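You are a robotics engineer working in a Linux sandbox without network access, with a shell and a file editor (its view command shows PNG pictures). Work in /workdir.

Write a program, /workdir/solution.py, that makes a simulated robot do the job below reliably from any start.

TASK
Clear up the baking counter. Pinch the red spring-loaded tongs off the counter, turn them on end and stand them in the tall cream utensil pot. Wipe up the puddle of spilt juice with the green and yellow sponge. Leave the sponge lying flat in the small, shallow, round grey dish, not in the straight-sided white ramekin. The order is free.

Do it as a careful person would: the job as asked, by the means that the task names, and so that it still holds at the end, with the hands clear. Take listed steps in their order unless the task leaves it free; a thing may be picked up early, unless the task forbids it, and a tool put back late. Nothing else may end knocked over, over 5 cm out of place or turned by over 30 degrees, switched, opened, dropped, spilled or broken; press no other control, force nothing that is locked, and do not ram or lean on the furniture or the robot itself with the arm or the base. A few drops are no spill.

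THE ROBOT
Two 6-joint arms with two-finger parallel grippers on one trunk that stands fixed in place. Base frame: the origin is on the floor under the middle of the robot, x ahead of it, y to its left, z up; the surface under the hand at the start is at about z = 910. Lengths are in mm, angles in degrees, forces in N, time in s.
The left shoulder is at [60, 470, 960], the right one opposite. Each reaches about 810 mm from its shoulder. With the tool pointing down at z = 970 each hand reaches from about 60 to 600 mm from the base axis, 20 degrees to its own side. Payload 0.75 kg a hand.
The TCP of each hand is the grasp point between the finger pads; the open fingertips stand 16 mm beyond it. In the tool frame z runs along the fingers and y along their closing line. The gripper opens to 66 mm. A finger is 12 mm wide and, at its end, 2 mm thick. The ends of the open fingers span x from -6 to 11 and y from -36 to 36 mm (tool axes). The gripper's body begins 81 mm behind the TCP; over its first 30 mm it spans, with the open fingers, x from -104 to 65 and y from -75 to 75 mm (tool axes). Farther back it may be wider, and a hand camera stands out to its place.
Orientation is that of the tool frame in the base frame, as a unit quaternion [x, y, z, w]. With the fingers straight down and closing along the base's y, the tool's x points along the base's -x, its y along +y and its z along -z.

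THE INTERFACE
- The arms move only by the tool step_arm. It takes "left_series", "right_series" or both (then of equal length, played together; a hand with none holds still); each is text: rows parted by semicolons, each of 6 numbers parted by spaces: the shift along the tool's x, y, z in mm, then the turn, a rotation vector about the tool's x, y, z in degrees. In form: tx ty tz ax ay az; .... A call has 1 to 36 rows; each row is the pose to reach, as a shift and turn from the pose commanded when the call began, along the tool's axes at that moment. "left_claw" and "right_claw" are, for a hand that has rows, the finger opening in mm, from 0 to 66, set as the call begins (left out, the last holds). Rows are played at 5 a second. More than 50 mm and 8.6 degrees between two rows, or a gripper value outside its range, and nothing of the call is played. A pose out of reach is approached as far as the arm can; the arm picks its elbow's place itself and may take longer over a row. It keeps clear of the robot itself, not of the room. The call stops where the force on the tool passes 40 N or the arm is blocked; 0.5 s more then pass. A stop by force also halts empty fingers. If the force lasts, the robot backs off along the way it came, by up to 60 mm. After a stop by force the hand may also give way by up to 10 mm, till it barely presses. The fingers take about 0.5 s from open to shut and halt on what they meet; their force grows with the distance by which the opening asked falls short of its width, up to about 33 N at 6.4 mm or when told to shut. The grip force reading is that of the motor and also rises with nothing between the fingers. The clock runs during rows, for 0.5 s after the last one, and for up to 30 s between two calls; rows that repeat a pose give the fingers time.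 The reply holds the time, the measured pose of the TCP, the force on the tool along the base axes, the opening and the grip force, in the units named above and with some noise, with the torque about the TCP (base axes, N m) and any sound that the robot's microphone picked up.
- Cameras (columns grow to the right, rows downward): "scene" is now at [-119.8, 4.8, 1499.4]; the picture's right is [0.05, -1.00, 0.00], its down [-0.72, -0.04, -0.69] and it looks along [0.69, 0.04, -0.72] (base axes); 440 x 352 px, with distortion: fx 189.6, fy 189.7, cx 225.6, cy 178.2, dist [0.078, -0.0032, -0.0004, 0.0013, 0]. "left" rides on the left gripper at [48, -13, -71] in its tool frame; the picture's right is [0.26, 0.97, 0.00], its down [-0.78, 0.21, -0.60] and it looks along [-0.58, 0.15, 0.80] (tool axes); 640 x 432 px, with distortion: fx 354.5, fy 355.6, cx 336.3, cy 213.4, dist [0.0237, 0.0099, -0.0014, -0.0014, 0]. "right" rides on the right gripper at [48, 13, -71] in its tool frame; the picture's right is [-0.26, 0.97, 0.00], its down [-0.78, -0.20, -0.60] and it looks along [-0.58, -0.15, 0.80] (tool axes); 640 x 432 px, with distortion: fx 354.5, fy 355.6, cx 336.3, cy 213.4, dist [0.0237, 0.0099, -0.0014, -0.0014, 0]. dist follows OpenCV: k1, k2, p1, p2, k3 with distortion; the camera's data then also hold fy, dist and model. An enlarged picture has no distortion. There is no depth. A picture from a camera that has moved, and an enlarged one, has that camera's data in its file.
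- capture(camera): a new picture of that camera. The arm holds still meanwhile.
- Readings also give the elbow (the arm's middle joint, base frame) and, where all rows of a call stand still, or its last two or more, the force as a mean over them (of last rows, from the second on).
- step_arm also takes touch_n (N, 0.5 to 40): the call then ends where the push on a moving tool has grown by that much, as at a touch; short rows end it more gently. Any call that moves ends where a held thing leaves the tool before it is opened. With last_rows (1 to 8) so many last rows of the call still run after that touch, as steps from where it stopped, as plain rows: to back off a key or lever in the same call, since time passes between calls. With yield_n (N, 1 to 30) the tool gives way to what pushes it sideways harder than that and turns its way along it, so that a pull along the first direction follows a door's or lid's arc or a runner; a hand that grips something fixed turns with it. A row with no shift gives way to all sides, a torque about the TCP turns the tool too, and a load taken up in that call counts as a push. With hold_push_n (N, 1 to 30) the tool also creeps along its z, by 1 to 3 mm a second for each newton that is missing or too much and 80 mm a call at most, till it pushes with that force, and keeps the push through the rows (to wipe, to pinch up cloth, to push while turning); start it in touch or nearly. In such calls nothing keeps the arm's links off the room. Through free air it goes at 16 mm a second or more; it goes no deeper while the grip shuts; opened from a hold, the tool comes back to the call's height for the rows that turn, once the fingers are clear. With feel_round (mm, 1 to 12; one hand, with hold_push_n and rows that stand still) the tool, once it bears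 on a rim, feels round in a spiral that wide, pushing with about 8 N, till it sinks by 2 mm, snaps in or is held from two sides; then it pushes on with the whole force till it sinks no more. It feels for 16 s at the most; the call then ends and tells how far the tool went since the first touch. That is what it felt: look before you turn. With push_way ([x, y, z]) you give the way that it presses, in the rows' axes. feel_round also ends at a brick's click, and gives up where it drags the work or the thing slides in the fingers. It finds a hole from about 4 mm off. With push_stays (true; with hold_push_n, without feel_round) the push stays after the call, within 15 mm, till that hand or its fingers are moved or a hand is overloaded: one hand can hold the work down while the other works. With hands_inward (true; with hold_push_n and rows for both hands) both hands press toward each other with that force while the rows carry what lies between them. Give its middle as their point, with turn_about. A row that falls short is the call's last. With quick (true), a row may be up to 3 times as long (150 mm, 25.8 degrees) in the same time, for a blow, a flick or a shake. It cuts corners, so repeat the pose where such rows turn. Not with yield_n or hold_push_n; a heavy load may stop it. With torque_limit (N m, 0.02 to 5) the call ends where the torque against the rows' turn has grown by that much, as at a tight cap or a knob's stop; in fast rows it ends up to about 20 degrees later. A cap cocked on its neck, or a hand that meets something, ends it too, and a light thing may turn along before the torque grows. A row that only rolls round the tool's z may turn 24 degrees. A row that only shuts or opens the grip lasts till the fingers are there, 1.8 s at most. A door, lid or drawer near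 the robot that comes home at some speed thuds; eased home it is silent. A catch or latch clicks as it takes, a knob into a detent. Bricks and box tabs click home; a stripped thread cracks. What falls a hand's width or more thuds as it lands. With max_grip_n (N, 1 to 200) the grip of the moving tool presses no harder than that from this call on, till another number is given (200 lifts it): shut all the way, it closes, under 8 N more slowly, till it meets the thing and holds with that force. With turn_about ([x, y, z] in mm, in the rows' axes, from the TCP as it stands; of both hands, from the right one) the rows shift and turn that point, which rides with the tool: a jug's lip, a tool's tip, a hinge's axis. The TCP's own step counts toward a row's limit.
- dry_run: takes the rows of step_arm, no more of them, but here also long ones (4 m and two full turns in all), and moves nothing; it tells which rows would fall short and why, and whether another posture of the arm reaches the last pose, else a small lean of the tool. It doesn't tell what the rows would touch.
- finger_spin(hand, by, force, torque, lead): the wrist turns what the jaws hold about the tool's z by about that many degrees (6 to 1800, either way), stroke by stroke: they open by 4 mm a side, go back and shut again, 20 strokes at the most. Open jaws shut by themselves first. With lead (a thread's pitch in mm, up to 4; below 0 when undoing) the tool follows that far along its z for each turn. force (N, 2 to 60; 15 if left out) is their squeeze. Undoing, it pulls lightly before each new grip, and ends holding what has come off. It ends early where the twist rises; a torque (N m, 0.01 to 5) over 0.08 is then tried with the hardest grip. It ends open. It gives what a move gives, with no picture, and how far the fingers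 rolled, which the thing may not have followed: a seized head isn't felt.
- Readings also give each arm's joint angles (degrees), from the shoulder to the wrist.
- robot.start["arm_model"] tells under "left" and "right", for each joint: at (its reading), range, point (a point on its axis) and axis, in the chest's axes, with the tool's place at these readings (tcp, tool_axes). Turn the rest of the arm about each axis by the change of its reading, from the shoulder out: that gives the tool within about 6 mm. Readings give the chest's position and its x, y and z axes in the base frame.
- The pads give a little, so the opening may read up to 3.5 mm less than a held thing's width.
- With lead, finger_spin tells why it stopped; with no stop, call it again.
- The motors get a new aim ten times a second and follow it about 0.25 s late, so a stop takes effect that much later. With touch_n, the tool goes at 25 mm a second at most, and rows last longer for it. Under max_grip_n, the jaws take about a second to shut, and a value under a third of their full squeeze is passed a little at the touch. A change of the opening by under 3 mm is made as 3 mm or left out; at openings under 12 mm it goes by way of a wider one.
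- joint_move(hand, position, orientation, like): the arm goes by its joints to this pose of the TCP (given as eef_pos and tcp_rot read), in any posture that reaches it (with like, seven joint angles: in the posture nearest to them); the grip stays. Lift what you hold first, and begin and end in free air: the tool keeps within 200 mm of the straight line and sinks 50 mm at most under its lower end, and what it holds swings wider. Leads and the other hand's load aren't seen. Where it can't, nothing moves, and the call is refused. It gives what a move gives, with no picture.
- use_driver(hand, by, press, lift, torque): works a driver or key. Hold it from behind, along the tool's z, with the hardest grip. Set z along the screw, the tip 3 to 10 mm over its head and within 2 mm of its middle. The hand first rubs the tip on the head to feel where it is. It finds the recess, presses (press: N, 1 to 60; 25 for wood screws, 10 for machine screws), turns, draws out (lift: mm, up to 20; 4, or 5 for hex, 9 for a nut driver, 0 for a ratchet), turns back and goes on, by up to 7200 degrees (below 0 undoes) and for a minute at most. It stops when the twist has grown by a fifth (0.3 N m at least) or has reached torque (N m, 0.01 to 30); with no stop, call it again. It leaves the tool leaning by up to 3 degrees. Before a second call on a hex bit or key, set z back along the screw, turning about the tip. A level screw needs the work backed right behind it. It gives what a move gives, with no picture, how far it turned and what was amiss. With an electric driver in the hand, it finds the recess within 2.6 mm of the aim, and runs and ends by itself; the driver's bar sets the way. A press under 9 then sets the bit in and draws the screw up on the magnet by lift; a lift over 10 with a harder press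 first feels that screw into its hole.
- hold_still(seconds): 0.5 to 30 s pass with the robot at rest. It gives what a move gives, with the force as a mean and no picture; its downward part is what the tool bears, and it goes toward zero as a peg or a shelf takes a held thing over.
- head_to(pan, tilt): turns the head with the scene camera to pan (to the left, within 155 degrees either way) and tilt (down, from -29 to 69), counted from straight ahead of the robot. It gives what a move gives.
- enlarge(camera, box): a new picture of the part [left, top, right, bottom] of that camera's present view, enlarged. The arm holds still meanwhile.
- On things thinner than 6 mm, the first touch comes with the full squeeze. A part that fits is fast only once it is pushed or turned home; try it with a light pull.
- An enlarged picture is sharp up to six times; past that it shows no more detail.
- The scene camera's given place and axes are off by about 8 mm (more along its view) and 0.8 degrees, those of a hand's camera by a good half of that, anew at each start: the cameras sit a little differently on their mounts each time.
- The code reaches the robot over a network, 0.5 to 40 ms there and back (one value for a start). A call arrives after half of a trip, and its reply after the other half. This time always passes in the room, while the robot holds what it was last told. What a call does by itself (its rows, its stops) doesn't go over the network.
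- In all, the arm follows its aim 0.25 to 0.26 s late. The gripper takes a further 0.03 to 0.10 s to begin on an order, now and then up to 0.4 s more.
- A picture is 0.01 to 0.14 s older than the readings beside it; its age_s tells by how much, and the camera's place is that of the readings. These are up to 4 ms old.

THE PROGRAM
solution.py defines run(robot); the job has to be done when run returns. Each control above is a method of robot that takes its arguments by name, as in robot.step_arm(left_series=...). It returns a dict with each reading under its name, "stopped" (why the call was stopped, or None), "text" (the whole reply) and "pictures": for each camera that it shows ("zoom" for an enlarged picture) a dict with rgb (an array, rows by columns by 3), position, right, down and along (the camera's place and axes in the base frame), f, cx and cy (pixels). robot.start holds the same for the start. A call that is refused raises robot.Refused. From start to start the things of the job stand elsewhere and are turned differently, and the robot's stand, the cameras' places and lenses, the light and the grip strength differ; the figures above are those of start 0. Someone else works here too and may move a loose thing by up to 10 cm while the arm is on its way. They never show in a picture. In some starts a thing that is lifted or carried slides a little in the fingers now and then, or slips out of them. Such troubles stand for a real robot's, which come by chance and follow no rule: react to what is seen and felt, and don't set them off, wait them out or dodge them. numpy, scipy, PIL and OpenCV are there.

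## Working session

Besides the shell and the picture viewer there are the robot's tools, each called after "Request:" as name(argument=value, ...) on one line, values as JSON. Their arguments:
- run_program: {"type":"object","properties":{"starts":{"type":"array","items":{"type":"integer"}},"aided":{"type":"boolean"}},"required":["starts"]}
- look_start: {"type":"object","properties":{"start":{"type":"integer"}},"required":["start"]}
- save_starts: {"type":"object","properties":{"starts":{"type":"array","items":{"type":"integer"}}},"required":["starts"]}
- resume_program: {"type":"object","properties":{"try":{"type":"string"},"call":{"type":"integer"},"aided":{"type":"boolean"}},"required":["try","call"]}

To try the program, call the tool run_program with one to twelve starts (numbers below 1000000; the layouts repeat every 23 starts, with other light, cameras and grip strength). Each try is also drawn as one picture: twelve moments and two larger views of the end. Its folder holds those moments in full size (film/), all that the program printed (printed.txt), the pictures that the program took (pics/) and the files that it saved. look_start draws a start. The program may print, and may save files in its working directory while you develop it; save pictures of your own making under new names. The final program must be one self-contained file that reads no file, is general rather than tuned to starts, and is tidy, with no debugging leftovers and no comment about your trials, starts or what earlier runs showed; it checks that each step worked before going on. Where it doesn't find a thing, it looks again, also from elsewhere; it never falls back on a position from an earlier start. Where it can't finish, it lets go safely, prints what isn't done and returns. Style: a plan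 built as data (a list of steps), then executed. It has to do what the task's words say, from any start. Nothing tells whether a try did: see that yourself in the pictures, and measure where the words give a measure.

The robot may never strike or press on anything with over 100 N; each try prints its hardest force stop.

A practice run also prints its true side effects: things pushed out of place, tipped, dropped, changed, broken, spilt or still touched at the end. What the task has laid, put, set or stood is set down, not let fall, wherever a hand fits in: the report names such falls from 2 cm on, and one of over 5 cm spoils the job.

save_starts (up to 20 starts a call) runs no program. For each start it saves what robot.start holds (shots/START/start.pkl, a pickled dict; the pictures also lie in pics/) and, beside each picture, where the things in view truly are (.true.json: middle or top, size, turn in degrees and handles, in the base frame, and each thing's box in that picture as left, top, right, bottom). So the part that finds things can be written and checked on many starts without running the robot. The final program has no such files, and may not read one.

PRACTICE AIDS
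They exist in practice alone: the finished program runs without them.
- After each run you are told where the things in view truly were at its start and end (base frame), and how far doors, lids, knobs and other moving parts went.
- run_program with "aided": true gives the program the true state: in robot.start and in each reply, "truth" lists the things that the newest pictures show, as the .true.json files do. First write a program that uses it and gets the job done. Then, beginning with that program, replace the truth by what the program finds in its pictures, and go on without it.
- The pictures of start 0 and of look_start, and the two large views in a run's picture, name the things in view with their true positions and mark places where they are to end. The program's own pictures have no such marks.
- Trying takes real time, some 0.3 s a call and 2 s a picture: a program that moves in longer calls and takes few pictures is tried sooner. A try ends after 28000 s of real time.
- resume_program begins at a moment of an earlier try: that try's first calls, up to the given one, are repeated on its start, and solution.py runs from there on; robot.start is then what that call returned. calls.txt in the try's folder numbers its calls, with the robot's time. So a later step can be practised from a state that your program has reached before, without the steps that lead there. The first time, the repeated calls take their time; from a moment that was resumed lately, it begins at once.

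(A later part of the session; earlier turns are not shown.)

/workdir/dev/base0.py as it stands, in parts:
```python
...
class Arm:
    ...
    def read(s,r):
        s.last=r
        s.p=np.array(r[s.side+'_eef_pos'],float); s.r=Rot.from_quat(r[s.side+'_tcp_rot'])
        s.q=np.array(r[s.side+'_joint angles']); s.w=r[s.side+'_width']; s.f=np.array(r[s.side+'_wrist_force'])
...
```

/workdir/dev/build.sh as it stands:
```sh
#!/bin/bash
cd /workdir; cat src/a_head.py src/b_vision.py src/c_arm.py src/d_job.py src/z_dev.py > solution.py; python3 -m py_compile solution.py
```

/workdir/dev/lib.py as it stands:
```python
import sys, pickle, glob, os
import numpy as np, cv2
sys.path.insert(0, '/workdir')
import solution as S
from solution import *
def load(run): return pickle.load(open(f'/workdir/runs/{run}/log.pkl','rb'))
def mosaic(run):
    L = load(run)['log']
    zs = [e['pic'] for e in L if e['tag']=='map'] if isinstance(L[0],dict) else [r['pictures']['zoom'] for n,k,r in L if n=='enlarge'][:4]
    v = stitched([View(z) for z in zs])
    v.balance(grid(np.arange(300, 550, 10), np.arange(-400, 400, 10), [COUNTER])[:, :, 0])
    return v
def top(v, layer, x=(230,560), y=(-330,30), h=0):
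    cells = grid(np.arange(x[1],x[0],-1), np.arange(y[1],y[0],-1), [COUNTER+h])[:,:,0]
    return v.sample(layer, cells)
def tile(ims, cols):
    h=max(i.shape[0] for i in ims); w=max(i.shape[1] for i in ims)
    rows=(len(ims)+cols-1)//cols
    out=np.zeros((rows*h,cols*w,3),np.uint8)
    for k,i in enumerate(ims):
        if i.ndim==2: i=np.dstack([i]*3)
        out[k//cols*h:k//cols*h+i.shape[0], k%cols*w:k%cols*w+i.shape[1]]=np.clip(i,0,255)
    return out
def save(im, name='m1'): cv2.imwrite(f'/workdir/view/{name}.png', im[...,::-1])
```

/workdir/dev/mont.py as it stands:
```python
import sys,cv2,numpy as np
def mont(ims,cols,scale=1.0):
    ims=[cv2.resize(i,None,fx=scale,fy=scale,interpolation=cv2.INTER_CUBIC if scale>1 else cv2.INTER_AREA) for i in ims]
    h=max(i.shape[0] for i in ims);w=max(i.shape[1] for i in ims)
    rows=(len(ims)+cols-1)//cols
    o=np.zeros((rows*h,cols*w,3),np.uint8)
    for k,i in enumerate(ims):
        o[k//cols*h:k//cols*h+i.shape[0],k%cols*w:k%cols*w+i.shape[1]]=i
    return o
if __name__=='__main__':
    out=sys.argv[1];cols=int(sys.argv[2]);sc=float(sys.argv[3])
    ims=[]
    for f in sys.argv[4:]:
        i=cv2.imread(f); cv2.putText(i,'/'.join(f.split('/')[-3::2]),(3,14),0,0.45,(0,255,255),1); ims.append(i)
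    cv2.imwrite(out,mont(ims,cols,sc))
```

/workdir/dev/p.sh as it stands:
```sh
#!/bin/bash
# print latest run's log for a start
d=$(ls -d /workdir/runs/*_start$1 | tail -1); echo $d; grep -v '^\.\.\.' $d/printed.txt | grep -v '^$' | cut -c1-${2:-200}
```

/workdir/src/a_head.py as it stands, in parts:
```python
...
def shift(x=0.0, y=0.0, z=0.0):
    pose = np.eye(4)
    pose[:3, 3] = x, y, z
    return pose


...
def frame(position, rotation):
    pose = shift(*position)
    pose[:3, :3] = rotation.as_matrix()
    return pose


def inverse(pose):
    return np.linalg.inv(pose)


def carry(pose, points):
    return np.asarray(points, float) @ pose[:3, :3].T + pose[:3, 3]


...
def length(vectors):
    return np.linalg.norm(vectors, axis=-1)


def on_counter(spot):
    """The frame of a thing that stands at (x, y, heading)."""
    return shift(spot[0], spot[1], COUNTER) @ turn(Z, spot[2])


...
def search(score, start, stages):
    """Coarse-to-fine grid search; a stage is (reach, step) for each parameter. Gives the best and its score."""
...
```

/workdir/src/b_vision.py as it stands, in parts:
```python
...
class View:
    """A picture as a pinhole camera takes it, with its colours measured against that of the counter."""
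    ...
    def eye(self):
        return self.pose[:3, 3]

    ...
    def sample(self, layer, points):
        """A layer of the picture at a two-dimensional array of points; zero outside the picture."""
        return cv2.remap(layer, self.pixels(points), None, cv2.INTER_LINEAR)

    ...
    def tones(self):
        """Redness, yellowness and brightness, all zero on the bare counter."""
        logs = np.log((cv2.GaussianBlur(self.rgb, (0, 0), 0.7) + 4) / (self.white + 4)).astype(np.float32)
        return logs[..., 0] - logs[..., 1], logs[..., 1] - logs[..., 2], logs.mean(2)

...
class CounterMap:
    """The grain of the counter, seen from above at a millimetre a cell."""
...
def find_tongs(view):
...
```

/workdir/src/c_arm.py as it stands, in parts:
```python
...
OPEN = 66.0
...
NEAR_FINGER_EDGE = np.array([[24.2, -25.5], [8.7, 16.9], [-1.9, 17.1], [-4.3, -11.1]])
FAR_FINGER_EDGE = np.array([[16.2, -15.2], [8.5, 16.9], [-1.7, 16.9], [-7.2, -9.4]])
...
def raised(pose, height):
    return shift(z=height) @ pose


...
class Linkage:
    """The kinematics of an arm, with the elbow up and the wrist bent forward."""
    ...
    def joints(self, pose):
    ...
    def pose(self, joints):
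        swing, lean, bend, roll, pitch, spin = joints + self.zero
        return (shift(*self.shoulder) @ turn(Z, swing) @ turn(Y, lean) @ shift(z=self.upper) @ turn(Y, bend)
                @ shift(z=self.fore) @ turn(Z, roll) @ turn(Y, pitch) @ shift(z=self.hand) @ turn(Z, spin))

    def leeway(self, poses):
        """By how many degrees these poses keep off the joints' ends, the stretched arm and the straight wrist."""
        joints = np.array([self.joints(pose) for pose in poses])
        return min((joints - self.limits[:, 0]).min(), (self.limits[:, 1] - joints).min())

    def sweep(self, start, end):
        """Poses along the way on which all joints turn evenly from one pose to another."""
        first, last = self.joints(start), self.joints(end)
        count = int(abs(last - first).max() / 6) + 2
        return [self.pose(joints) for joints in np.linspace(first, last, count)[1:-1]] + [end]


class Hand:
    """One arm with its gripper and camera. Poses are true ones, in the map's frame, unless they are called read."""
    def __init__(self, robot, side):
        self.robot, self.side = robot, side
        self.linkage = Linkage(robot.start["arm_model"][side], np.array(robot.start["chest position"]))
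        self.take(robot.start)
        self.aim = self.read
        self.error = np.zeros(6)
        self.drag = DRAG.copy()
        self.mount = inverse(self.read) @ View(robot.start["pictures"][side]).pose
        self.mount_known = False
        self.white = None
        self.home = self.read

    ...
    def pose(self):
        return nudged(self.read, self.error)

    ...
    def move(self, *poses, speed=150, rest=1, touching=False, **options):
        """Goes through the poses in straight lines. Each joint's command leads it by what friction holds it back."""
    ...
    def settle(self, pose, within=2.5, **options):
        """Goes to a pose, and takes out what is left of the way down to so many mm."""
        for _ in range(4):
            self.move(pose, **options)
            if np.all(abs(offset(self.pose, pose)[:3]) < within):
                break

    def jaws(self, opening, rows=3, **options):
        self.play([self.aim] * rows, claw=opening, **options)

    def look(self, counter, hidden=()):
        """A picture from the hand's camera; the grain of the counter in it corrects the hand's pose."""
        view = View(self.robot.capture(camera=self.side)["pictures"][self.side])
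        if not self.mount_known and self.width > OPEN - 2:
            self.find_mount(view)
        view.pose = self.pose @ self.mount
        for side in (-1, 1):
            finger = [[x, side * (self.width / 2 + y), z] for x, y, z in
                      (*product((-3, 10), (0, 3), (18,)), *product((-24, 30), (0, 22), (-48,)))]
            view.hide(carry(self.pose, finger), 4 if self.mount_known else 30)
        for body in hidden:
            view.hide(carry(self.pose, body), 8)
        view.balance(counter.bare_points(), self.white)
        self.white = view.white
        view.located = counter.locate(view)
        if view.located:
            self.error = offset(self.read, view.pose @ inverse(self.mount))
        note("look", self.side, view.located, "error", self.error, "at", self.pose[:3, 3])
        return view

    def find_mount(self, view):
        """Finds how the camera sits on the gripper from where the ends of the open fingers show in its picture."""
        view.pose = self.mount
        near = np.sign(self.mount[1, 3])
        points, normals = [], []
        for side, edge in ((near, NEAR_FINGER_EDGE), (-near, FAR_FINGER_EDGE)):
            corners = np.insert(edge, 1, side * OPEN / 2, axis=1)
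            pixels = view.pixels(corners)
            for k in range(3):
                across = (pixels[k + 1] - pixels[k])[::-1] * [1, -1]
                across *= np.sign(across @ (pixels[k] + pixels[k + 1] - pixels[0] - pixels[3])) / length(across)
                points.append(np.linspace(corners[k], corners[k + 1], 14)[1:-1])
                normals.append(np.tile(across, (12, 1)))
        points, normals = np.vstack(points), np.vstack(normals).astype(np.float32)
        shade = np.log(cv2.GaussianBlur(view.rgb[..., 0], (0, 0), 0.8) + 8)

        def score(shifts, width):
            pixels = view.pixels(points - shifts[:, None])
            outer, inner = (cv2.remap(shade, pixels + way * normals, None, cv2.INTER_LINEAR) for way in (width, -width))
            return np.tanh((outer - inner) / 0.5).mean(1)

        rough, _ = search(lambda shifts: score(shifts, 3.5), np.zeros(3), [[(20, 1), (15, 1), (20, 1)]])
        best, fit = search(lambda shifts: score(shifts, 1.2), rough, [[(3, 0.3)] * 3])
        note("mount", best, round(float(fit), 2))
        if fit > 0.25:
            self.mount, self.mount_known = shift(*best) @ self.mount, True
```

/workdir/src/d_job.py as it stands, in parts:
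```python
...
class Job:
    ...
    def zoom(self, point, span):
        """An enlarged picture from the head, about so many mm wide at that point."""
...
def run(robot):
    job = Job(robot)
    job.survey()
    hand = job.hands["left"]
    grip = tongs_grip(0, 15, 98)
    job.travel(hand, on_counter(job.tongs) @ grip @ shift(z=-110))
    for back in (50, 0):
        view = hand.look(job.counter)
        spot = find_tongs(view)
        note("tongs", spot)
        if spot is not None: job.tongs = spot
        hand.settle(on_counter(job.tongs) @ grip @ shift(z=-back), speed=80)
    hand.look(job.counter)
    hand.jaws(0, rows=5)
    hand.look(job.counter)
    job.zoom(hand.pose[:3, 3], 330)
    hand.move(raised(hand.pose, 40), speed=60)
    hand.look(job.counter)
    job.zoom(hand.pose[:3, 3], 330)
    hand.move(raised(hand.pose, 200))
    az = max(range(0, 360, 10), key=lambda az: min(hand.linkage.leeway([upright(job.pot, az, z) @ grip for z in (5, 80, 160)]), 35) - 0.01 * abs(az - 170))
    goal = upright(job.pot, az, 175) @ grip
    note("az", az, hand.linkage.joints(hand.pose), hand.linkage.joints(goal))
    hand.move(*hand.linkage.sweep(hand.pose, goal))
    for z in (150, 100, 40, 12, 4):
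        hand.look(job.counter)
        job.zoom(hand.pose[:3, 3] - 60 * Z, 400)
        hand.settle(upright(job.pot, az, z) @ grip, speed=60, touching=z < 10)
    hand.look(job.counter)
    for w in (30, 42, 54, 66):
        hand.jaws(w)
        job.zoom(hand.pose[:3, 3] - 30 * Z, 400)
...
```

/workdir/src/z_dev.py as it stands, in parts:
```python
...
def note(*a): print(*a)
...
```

View /workdir/view/m1.png

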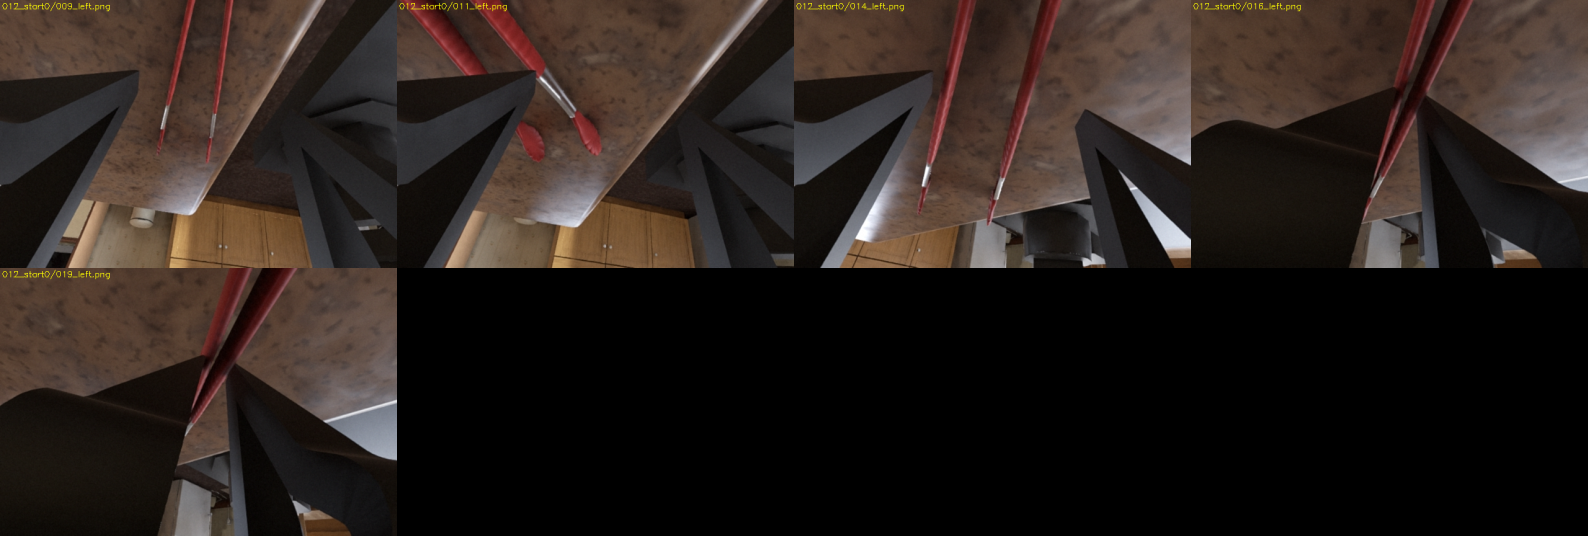

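View /workdir/view/m2.png

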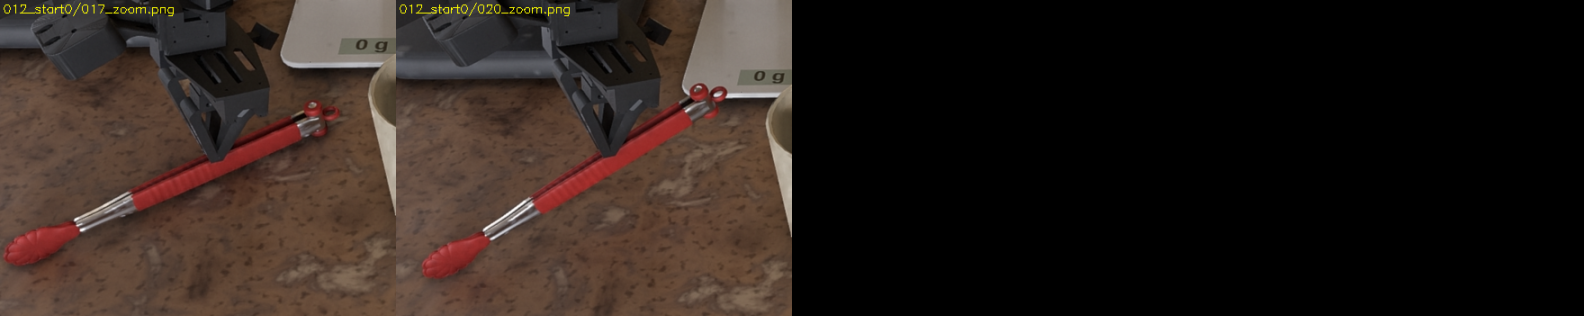

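```bash
cd /workdir && python3 - <<'E'
p='src/c_arm.py'; s=open(p).read()
s=s.replace('''        self.mount = inverse(self.read) @ View(robot.start["pictures"][side]).pose
        self.mount_known = False
''','''        view = View(robot.start["pictures"][side])
        self.mount = self.given_mount = inverse(self.read) @ view.pose
        self.finger_views = [view] if self.width > OPEN - 2 else []
''')
s=s.replace('''        if not self.mount_known and self.width > OPEN - 2:
            self.find_mount(view)
''','''        if len(self.finger_views) < 3 and self.width > OPEN - 2:
            self.finger_views.append(view)
            self.find_mount()
''')
s=s.replace("4 if self.mount_known else 30)","5)")
a=s.index("    def find_mount")
s=s[:a]+'''    def find_mount(self):
        """Finds how the camera sits on the gripper from where the ends of the open fingers show in its pictures."""
        view = self.finger_views[-1]
        view.pose = self.given_mount
        near = np.sign(view.eye[1])
        points, normals = [], []
        for side, edge in ((near, NEAR_FINGER_EDGE), (-near, FAR_FINGER_EDGE)):
            corners = np.insert(edge, 1, side * OPEN / 2, axis=1)
            pixels = view.pixels(corners)
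            for k in range(3):
                across = (pixels[k + 1] - pixels[k])[::-1] * [1, -1]
                across *= np.sign(across @ (pixels[k] + pixels[k + 1] - pixels[0] - pixels[3])) / length(across)
                points.append(np.linspace(corners[k], corners[k + 1], 14)[1:-1])
                normals.append(np.tile(across, (12, 1)))
        points, normals = np.vstack(points), np.vstack(normals).astype(np.float32)
        shade = np.log(cv2.GaussianBlur(np.mean([each.rgb[..., 0] for each in self.finger_views], 0), (0, 0), 0.8) + 8)

        def score(shifts, width):
            pixels = view.pixels(points - shifts[:, None])
            outer, inner = (cv2.remap(shade, pixels + way * normals, None, cv2.INTER_LINEAR) for way in (width, -width))
            return np.tanh((outer - inner) / 0.5).mean(1)

        rough, _ = search(lambda shifts: score(shifts, 3.5) - (length(shifts) / 50) ** 2, np.zeros(3), [[(16, 1)] * 3])
        best, fit = search(lambda shifts: score(shifts, 1.2), rough, [[(3, 0.3)] * 3])
        note("mount", best, round(float(fit), 2))
        self.mount = shift(*best) @ self.given_mount
'''
open(p,'w').write(s)
p='src/d_job.py'; s=open(p).read()
a=s.index("    for back in (50, 0):"); b=s.index("    hand.look(job.counter)\n    hand.jaws(0")
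s=s[:a]+'''    for back in (50, 50, 50, 25, 0):
        view = hand.look(job.counter)
        spot = find_tongs(view)
        note("tongs", spot)
        if spot is not None: job.tongs = spot
        hand.settle(on_counter(job.tongs) @ grip @ shift(z=-back), speed=80)
'''+s[b:]
s=s.replace("    hand.move(raised(hand.pose, 200))\n","    hand.move(raised(hand.pose, 40))\n")
s=s.replace("- 0.01 * abs(az - 170))","- 0.5 * abs(az - 100))")
s=s.replace("    hand.move(*hand.linkage.sweep(hand.pose, goal))","""    way = hand.linkage.sweep(hand.pose, goal)
    note("tips", np.array([carry(p @ inverse(grip), [264, 0, 15]) for p in way]))
    hand.move(*hand.linkage.sweep(hand.pose, raised(goal, -40) @ shift(z=-110)))
    job.zoom(hand.pose[:3, 3] - 60 * Z, 400)
    hand.move(goal @ shift(z=-90), goal)""")
open(p,'w').write(s)
E
bash dev/build.sh; cat > dev/tmount2.py <<'E'
from lib import *
class R: pass
for run,side in (('012_start0','left'),('011_start0','right')):
    D=load(run); r=R(); r.start=D['start']; h=Hand(r,side); h.find_mount()
    for n,k,rep in D['log']:
        if n=='capture' and k['camera']==side and rep[f'{side}_width']>65:
            h.finger_views.append(View(rep['pictures'][side])); h.find_mount()
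E
cd dev && python3 tmount2.py
```

```text
mount [-0.  -2.   3.2] 0.56Traceback (most recent call last):
  File "/workdir/dev/tmount2.py", line 6, in <module>
    if n=='capture' and k['camera']==side and rep[f'{side}_width']>65:
                                              ~~~^^^^^^^^^^^^^^^^^
KeyError: 'left_width'
```

Request:
run_program(starts=[0], aided=true)

```text
start 0: the program ran to its end; ended at 50 s after 57 calls; force stops 0; side effects: cubby sponge was laid on the spill, not wiped over it; picture: runs/013_start0/film.png
truly, at the start (base frame, mm): tongs middle [341.0, 340.0, 925.0], turned 94.0 degrees; utensil pot middle [405.0, 77.0, 975.0], turned 98.0 degrees; sponge middle [500.0, -120.0, 926.0]; soap dish middle [331.0, -250.0, 926.0], turned -28.0 degrees; egg steamer lid middle [476.0, -630.0, 1024.0], turned to -0.0 degrees (shut 0.0, open 95.0); egg steamer switch middle [377.0, -618.0, 937.0], turned to 0.0 degrees (shut 0.0, open 16.0); egg steamer middle [481.0, -630.0, 949.0], turned -90.0 degrees; orange half middle [625.0, -425.0, 931.0], turned -90.0 degrees; stand mixer beater middle [710.0, 450.0, 1041.0], turned to 0.0 degrees (shut 0.0, open 180.0); mixer bowl middle [710.0, 432.0, 1026.0], turned -90.0 degrees; orange half middle [645.0, -345.0, 931.0], turned -90.0 degrees; flat plate middle [655.0, -390.0, 912.0], turned -90.0 degrees; juice glass middle [680.0, -560.0, 953.0], turned -90.0 degrees
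truly, at the end (base frame, mm): tongs middle [390.0, 69.0, 1049.0], turned -97.0 degrees; utensil pot middle [405.0, 77.0, 975.0], turned 98.0 degrees; sponge middle [500.0, -120.0, 926.0]; soap dish middle [331.0, -250.0, 926.0], turned -28.0 degrees; egg steamer lid middle [476.0, -630.0, 1024.0], turned to -0.0 degrees (shut 0.0, open 95.0); egg steamer switch middle [377.0, -618.0, 937.0], turned to 0.0 degrees (shut 0.0, open 16.0); wooden spoon middle [590.0, 0.0, 913.0], turned 75.0 degrees; egg steamer middle [481.0, -630.0, 949.0], turned -90.0 degrees; kitchen scale middle [680.0, 170.0, 919.0], turned -90.0 degrees; utensil drawer middle [507.0, 270.0, 755.0], slid to 0.0 (shut 0.0, open 359.0); orange half middle [625.0, -425.0, 931.0], turned -90.0 degrees; stand mixer beater middle [710.0, 450.0, 1041.0], turned to 0.0 degrees (shut 0.0, open 180.0); mixer bowl middle [710.0, 432.0, 1026.0], turned -90.0 degrees; egg middle [617.0, -155.0, 934.0], turned 147.0 degrees; orange half middle [645.0, -345.0, 931.0], turned -90.0 degrees; flat plate middle [655.0, -390.0, 912.0], turned -90.0 degrees
truly, parts that move: egg steamer lid turns from 0 (shut) to 95 (open) degrees: -0 at the start, -0 to -0 on the way, -0 at the end; egg steamer switch turns from 0 (shut) to 16 (open) degrees: 0 at the start, 0 to 0 on the way, 0 at the end; stand mixer beater turns from 0 (shut) to 180 (open) degrees: 0 at the start, 0 to 0 on the way, 0 at the end; utensil drawer slides from 0 (shut) to 359 (open) mm: 0 at the start, 0 to 0 on the way, 0 at the end; kitchen scale tare button slides from 0 (shut) to 2 (open) mm: -0 at the start, -0 to -0 on the way, -0 at the end
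8.9  3.8 -1.4] w 30.7 2.8 None
   #47 truth tongs [400.0, 75.0, 1050.0] -56.0 97 None [914.0, 1186.0]
play left 3 {} claw 42 -> [ 401.1   77.  1077.3] lag [ 1.4 -0.3  4.9 -0.8 -0.   0.2] f [-7.2  2.7  0.1] w 41.6 0.1 None
   #49 truth tongs [393.0, 78.0, 1050.0] -112.0 94 None [915.0, 1186.0]
play left 3 {} claw 54 -> [ 401.6   77.3 1077.5] lag [ 0.9 -0.6  4.7 -1.  -0.3  0.2] f [-9.7  4.8 -1.6] w 53.8 0.0 None
   #51 truth tongs [390.0, 67.0, 1049.0] 89.0 89 None [914.0, 1183.0]
play left 3 {} claw 66 -> [ 402.    77.  1078.6] lag [ 0.5 -0.3  3.6 -0.8  0.2  0.2] f [-6.9  3.8  0.2] w 65.7 0.0 None
   #53 truth tongs [390.0, 69.0, 1049.0] -97.0 90 None [914.0, 1183.0]
look left True error [-6.8 -3.7  0.5  0.2 -3.8  0.8] at [ 401.8   79.  1079.8]
play left 11 {} claw None -> [ 385.5  165.5 1105.1] lag [-3.6  2.  10.  -0.5 -0.9 -0.2] f [13.1 -7.  -1.2] w 65.7 0.1 None
   left [ 0.3 -1.  -2.1  0.3  0.5 -0.6]
look left True error [-8.3 -2.1  1.3  0.4 -3.8  0.7] at [ 384.   167.1 1105.9]



.........................................................................................................................................................................................................................................................................................................................................................................................................................................................................................................................................................................................................................................................................................................................................................................................................................................................................................................................................................................................................................................................................................................................................................................................................................................................................................................................................................................................................................................................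...................................................................................................
```

```bash
cd /workdir && dev/p.sh 0 150 | tail -n +6 | grep -v '   left' && P=$(ls -d runs/*_start0 | tail -1)/pics && python3 dev/mont.py view/m1.png 4 0.62 $(ls $P/*_left.png | tail -n 12) && python3 dev/mont.py view/m2.png 5 0.72 $(ls $P/*_zoom.png | tail -n +5)
```

```text
survey [400.4  71.6  18.1] [ 328.8 -262.7    1.3] [ 496.9 -129.6   89.2] [356.2 208.1  93.9]
travel 45.0 (0, 0)
play left 18 {} claw None -> [ 351.8  277.4 1039.3] lag [ 1.5 -0.8 -0.3 -0.4 -0.1 -0.1] f [-9.7  9.2 -5.7] w 66.0 0.0 None
mount [-0.6 -2.   2.9] 0.5
look left True error [-6.6 -8.9  2.3 -1.4  0.7 -2.8] at [ 345.2  268.5 1041.6]
tongs [356.2 208.3  94.3]
play left 7 {} claw None -> [349.3 295.4 980.6] lag [ 0.2  0.4 -3.3  0.   0.5  0.2] f [ 0.6 -2.3  6.8] w 66.0 0.2 None
mount [-0.6 -2.3  2.6] 0.5
look left True error [-8.  -8.7  0.4 -1.1  0.7 -2.8] at [347.9 295.6 978.7]
tongs [355.4 208.1  94.1]
play left 2 {} claw None -> [348.3 295.8 978.7] lag [ 1.8 -1.4  0.1 -0.2  0.2 -0. ] f [-11.5   6.8  -3.5] w 66.0 0.1 None
look left True error [-8.  -8.7  0.4 -1.1  0.7 -2.9] at [348.3 295.8 978.7]
tongs [356.9 208.   94.5]
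play left 2 {} claw None -> [350.1 294.4 979.3] lag [ 1.5 -1.4  0.3 -0.2  0.1  0.3] f [-10.4   8.2  -4. ] w 66.0 0.2 None
look left True error [-8.  -8.5  0.3 -1.1  0.7 -2.8] at [350.1 294.6 979.2]
tongs [355.8 209.2  94.4]
play left 3 {} claw None -> [349.5 301.1 956.8] lag [-1.   1.2 -4.3  0.4  0.6  0.2] f [ 1.1 -2.   6.2] w 66.0 0.1 None
look left True error [-8.9 -8.1 -0.2 -1.   0.6 -2.8] at [348.6 301.5 956.3]
tongs [356.  210.8  94.4]
play left 3 {} claw None -> [348.5 309.7 932.4] lag [-1.2  1.3 -4.8  0.1  0.4  0.4] f [ 0.8 -1.5  6.2] w 66.0 0.0 None
look left False error [-8.9 -8.1 -0.2 -1.   0.6 -2.8] at [348.5 309.7 932.4]
play left 5 {} claw 0 -> [348.1 310.3 931. ] lag [-0.8  0.7 -3.4 -0.1  0.4  0.1] f [ 2.  -2.5  7.5] w 11.6 32.5 None
   #20 truth tongs [357.0, 341.0, 925.0] 86.0 0 None [910.0, 940.0]
look left False error [-8.9 -8.1 -0.2 -1.   0.6 -2.8] at [348.1 310.3 931. ]
play left 6 {} claw None -> [348.6 310.7 971.9] lag [ 0.7 -0.8 11.9 -1.4 -1.6  0.1] f [  0.5  -0.5 -10.2] w 11.6 33.0 None
   #23 truth tongs [357.0, 341.0, 966.0] 86.0 0 None [951.0, 981.0]
look left False error [-8.9 -8.1 -0.2 -1.   0.6 -2.8] at [348.6 310.7 971.9]
   #24 truth tongs [357.0, 341.0, 966.0] 86.0 0 None [951.0, 982.0]
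play left 3 {} claw None -> [ 349.1  310.3 1013.2] lag [-1.   0.4 10.9 -1.5 -1.5  0.1] f [ 0.7 -1.2 -9.7] w 11.6 32.8 None
az 100 [ -36.     1.4   98.7   11.7   90.  -131.5] [ -33.4    1.9   79.7  -63.3   51.7 -113.7]
tips [[ 340.   448.2  989.5]
 [ 343.6  419.   974.6]
 [ 347.5  387.3  963.5]
 [ 351.5  353.8  956.7]
 [ 355.8  319.1  954.3]
 [ 360.5  283.9  956.5]
 [ 365.4  248.7  963.1]
 [ 370.6  214.3  974.2]
 [ 376.2  181.2  989.4]
 [ 381.9  149.9 1008.5]
 [ 388.   121.  1031.1]
 [ 394.1   94.8 1056.8]
 [ 400.4   71.6 1085. ]]
play left 18 {} claw None -> [ 379.   182.4 1236.5] lag [-4.8  4.  16.8 -1.6 -2.1  0.3] f [ 2.  -1.1 -7.5] w 11.6 33.5 None
   #27 truth tongs [392.0, 187.0, 1214.0] 16.0 89 None [1077.0, 1350.0]
play left 7 {} claw None -> [ 401.9   77.4 1243.5] lag [-0.1 -0.2  6.3 -0.9 -0.1  0.3] f [-12.3   9.3  -9.8] w 11.6 32.7 None
   #29 truth tongs [415.0, 82.0, 1221.0] 14.0 89 None [1084.0, 1357.0]
look left False error [-8.9 -8.1 -0.2 -1.   0.6 -2.8] at [ 401.9   77.4 1243.5]
play left 3 {} claw None -> [ 400.8   77.2 1218.7] lag [-8.1  4.3 18.5 -1.8 -1.2  0.2] f [15.8 -9.   6. ] w 11.6 33.1 None
play left 2 {} claw None -> [ 399.4   77.3 1223.9] lag [-7.6  4.7 23.3 -2.1 -1.7 -0.1] f [ 5.7 -1.5 -4.6] w 11.6 32.9 None
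   #33 truth tongs [413.0, 81.0, 1201.0] 11.0 90 None [1065.0, 1338.0]
look left False error [-8.9 -8.1 -0.2 -1.   0.6 -2.8] at [ 399.4   77.3 1223.9]
play left 7 {} claw None -> [ 400.7   80.5 1173.6] lag [ 1.9 -0.3  0.7 -0.8  0.4  0.4] f [1.7 0.3 5.5] w 11.6 33.2 None
   #36 truth tongs [414.0, 85.0, 1150.0] 14.0 89 None [1013.0, 1286.0]
look left False error [-8.9 -8.1 -0.2 -1.   0.6 -2.8] at [ 400.7   80.5 1173.6]
play left 7 {} claw None -> [ 401.3   78.2 1115.5] lag [-0.5 -0.5 -0.8 -0.8  0.3  0.2] f [1.5 0.8 5.4] w 11.6 33.0 None
   #39 truth tongs [415.0, 83.0, 1091.0] 15.0 89 None [955.0, 1227.0]
look left False error [-8.9 -8.1 -0.2 -1.   0.6 -2.8] at [ 401.3   78.2 1115.5]
   #40 truth tongs [415.0, 83.0, 1091.0] 15.0 89 None [954.0, 1227.0]
play left 5 {} claw None -> [ 400.3   77.4 1086.7] lag [-1.   0.4 -0.7 -0.4  0.6 -0.1] f [1.4 0.5 4.3] w 11.6 33.4 None
   #42 truth tongs [414.0, 82.0, 1062.0] 13.0 90 None [925.0, 1198.0]
look left True error [-6.4 -4.1  0.2  0.5 -3.7  0.5] at [ 402.8   81.4 1087.1]
   #43 truth tongs [414.0, 82.0, 1061.0] 13.0 90 None [925.0, 1198.0]
play left 5 {} claw None -> [ 401.2   78.7 1077.6] lag [ 1.5 -0.4  5.5 -1.   0.1 -0. ] f [-13.   5.  -2.] w 11.6 33.4 None
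   #45 truth tongs [410.0, 78.0, 1052.0] 9.0 90 None [915.0, 1188.0]
look left True error [-6.6 -5.7 -0.7  0.2 -3.8  0.7] at [ 401.    77.1 1076.7]
play left 3 {} claw 30 -> [ 401.2   77.2 1077.1] lag [ 1.3 -0.5  5.1 -0.9 -0.   0.1] f [-8.9  3.8 -1.4] w 30.7 2.8 None
   #47 truth tongs [400.0, 75.0, 1050.0] -56.0 97 None [914.0, 1186.0]
play left 3 {} claw 42 -> [ 401.1   77.  1077.3] lag [ 1.4 -0.3  4.9 -0.8 -0.   0.2] f [-7.2  2.7  0.1] w 41.6 0.1 None
   #49 truth tongs [393.0, 78.0, 1050.0] -112.0 94 None [915.0, 1186.0]
play left 3 {} claw 54 -> [ 401.6   77.3 1077.5] lag [ 0.9 -0.6  4.7 -1.  -0.3  0.2] f [-9.7  4.8 -1.6] w 53.8 0.0 None
   #51 truth tongs [390.0, 67.0, 1049.0] 89.0 89 None [914.0, 1183.0]
play left 3 {} claw 66 -> [ 402.    77.  1078.6] lag [ 0.5 -0.3  3.6 -0.8  0.2  0.2] f [-6.9  3.8  0.2] w 65.7 0.0 None
   #53 truth tongs [390.0, 69.0, 1049.0] -97.0 90 None [914.0, 1183.0]
look left True error [-6.8 -3.7  0.5  0.2 -3.8  0.8] at [ 401.8   79.  1079.8]
play left 11 {} claw None -> [ 385.5  165.5 1105.1] lag [-3.6  2.  10.  -0.5 -0.9 -0.2] f [13.1 -7.  -1.2] w 65.7 0.1 None
look left True error [-8.3 -2.1  1.3  0.4 -3.8  0.7] at [ 384.   167.1 1105.9]
```

View /workdir/view/m1.png

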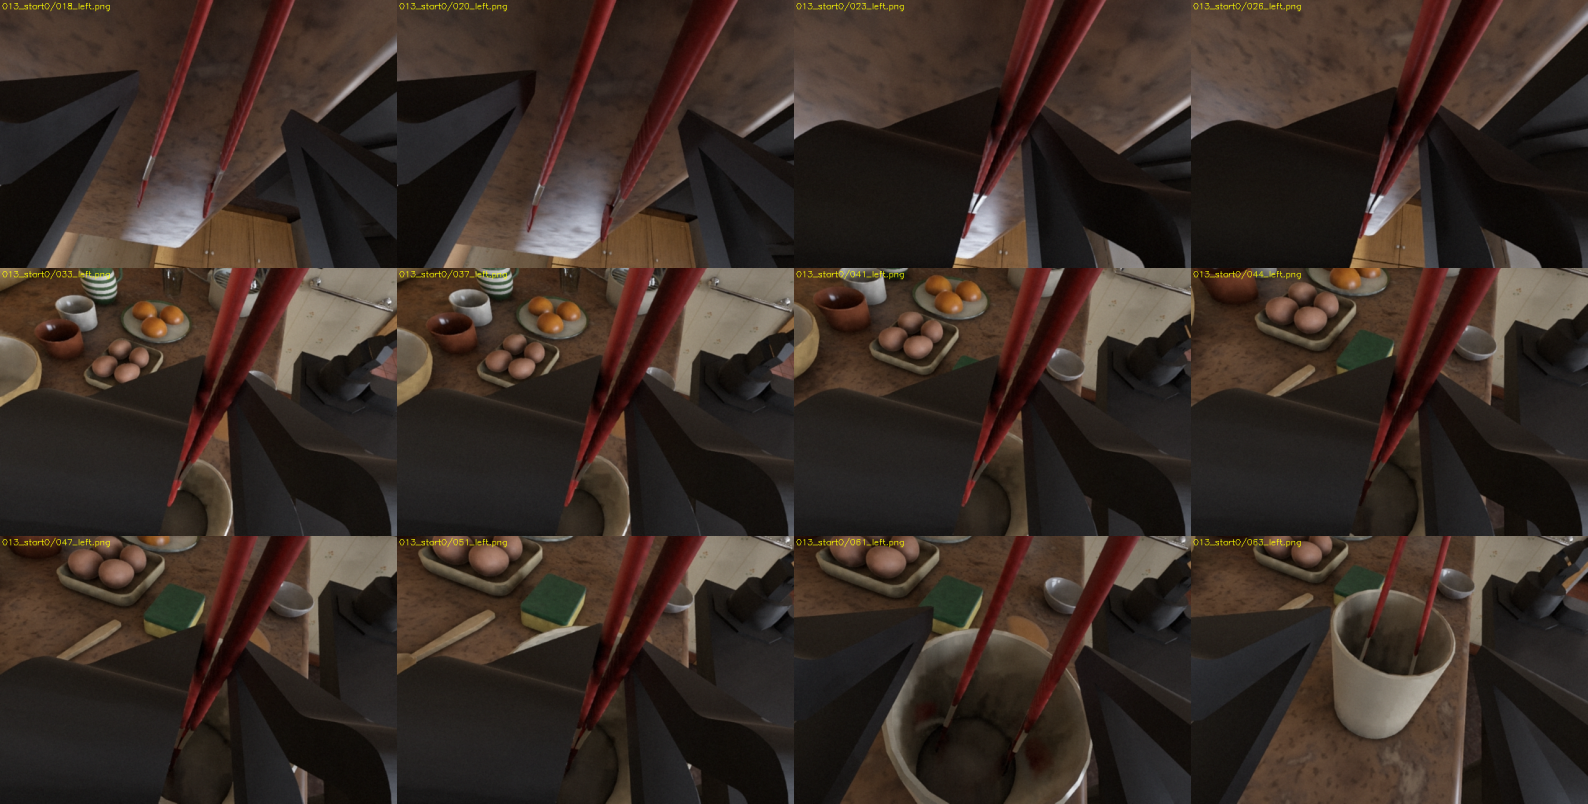

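View /workdir/view/m2.png

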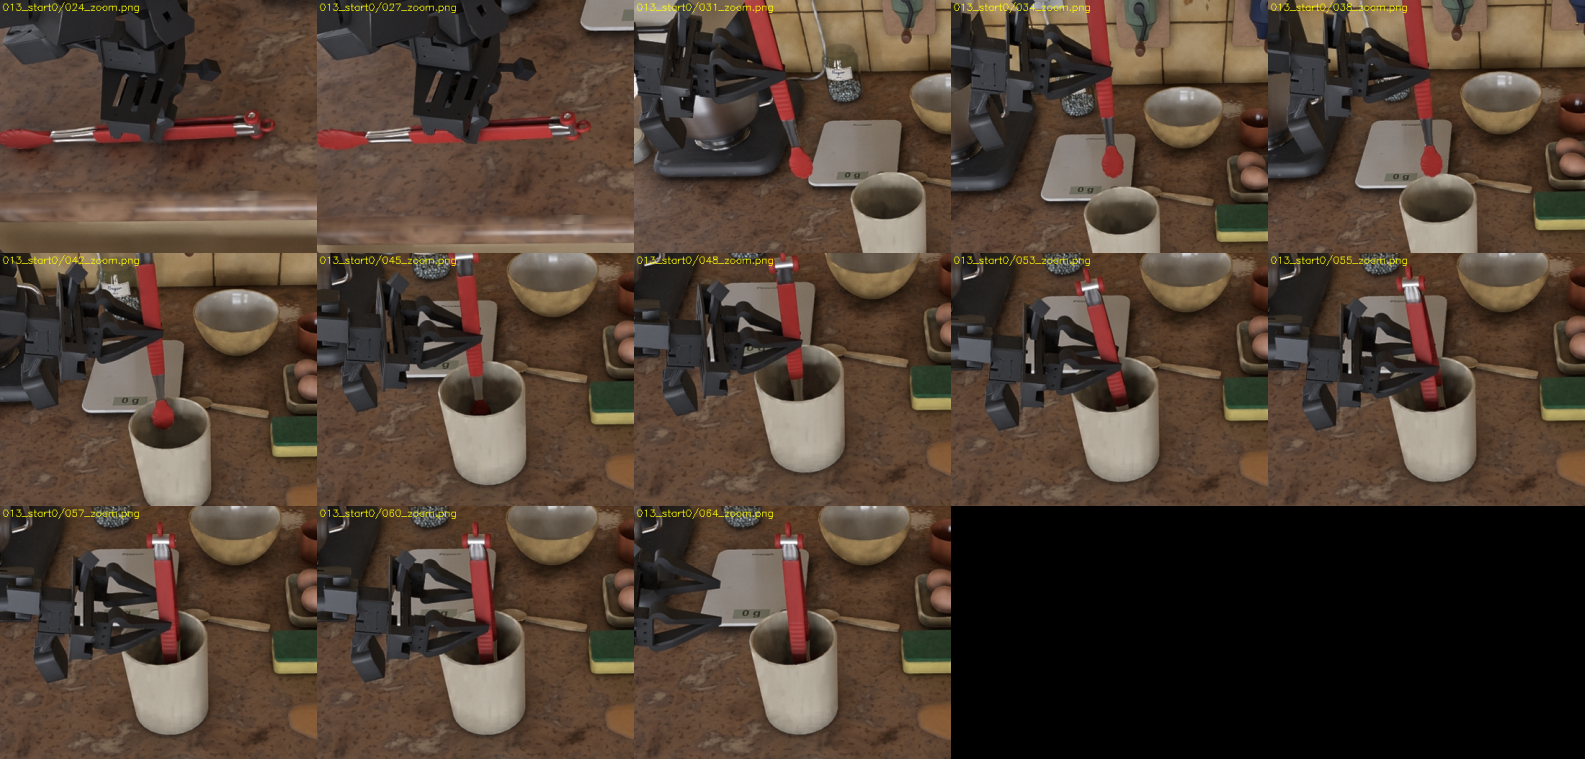

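```bash
cd /workdir/dev && cat > res.py <<'E'
from lib import *
L=load('011_start0')['log']; m=mosaic('011_start0')
zs=[View(r['pictures']['zoom']) for n,k,r in L if n=='enlarge'][4:]
ims=[]
kw=dict(x=(300,460),y=(-230,-60))
for v in (m,zs[4],zs[5]):
    v.white=m.white; r,y,b=v.tones
    ims+= [top(v,v.rgb,**kw)*1.5, np.dstack([128+600*top(v,r,**kw),128+600*top(v,y,**kw),128+300*top(v,b,**kw)]), 255*top(v,v.juicy,**kw)]
a,b=zs[4],zs[5]
ims.append(128+1500*(top(a,a.tones[1],**kw)-top(b,b.tones[1],**kw)))
t=tile(ims,10)
out=[]
for s in (0,1,6,10):
    v=mosaic(f'007_start{s}'); cm=CounterMap(v)
    rgb=v.sample(v.rgb,cm.cells)*1.3
    rgb[cm.bare==0]=rgb[cm.bare==0]*0.6+[0,0,90]
    out.append(cv2.resize(rgb[::-1,::-1],None,fx=0.7,fy=0.7))
save(tile([t,tile(out,2)],1)[:160]); save(tile(out,2),'m2')
E
python3 res.py
```

```text
(no output)
```

View /workdir/view/m1.png

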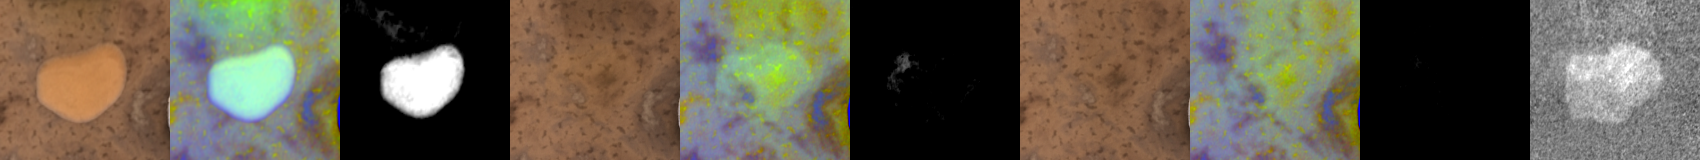

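View /workdir/view/m2.png

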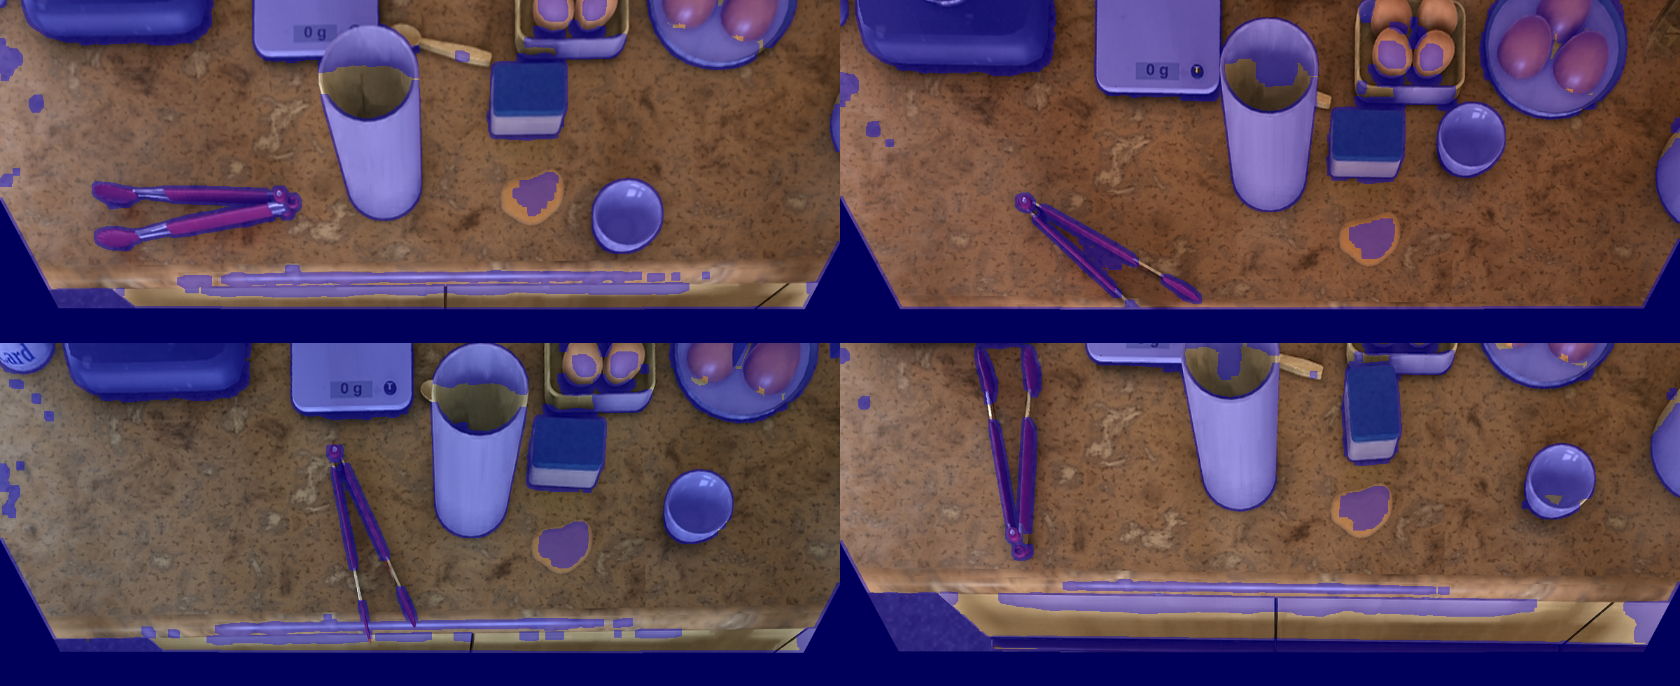

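```bash
cd /workdir/dev && python3 - <<'E'
from lib import *
L=load('012_start0')['log']; print(L[-1][2]['text'][:700]); print(L[-1][2].keys())
L=load('010_start0')['log']; print([r['text'][:300] for n,k,r in L if r.get('stopped')][0])
print([ (list(r.keys()), r['text'][:200]) for n,k,r in L if n=='capture'][1])
for s in (0,4,6,13):
    st=pickle.load(open(f'/workdir/shots/{s}/start.pkl','rb'))
    lk=Linkage(st['arm_model']['right'], np.array(st['chest position']))
    p=frame(st['right_eef_pos'], Rotation.from_quat(st['right_tcp_rot'])); print(s,p[:3,3],lk.joints(p),lk.leeway([p]),st['right_width'])
E
```

```text
t: 20.0
left_eef_pos: [445.8, 282.7, 1108.7]
left_tcp_rot: [0.897, -0.419, -0.123, -0.068]
left_wrist_force: [-21.1, 12.6, -14.9]
left_moment: [-0.26, -0.29, -0.07]
left_width: 11.9
left_grip_force: 32.7
left_joint angles: [29.1, 29.3, 0.0, 39.6, -8.3, 125.5, 154.9]
left_elbow: [233.8, 372.9, 1192.9]
left hand out of reach, approached as far as the arm can: row 5 (row 5: joint 5 at its end (1 is at the shoulder); short by 5.0 mm and 0.0 degrees)
right_eef_pos: [300.1, -469.9, 1158.4]
right_tcp_rot: [0.001, 1.0, 0.001, -0.004]
right_wrist_force: [-0.2, -0.1, 0.5]
right_moment: [-0.02, -0.09, -0.02]
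right_width: 66.0
right_grip_force: 0.1
right_joint angles: [0.0, -19.3, 0.0, 90.7, 0.1, 109.0,
dict_keys(['stopped', 'text', 't', 'left_eef_pos', 'left_tcp_rot', 'left_wrist_force', 'left_moment', 'left_width', 'left_grip_force', 'left_joint angles', 'left_elbow', 'left hand out of reach, approached as far as the arm can', 'right_eef_pos', 'right_tcp_rot', 'right_wrist_force', 'right_moment', 'right_width', 'right_grip_force', 'right_joint angles', 'right_elbow', "left joints allow a turn about the tool's z of", 'chest position', 'chest axes', 'head pan, tilt', 'truth', 'pictures'])
t: 24.7
left_eef_pos: [300.3, 470.3, 1157.9]
left_tcp_rot: [0.0, 1.0, 0.0, -0.004]
left_wrist_force: [-0.2, 0.8, -1.1]
left_mean force: [0.01, 0.52, 0.14]
left_moment: [-0.02, -0.08, -0.01]
left_width: 66.0
left_grip_force: 0.0
left_joint angles: [-0.1, -19.2, 0.0, 90.8, 0.0, 109.0, -0.1]
left_elbow
(['stopped', 'text', 'taken', 'truth', 'pictures'], 'taken')
0 [ 300.5 -469.9 1158.4] [ -0.  -19.3  90.8   0.1 108.9   0.1] 17.134581602078256 66.0
4 [ 301.6 -291.2 1228.5] [ 36.5  -1.2  57.4  -0.1 124.3  36.5] 1.6871490009747419 66.1
6 [ 260.4 -241.1 1228.3] [ 48.7  -0.5  56.6   0.1 124.3  48.7] 1.6837052172150067 66.0
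13 [ 274.8 -223.9 1227.4] [ 48.9   4.6  50.2   0.  125.7  48.9] 0.2962010739997538 66.0
```

```bash
cd /workdir && python3 dev/mont.py view/m1.png 4 1.0 shots/4/pics/000_scene.png shots/6/pics/000_scene.png shots/13/pics/000_scene.png shots/14/pics/000_scene.png
```

```text
(no output)
```

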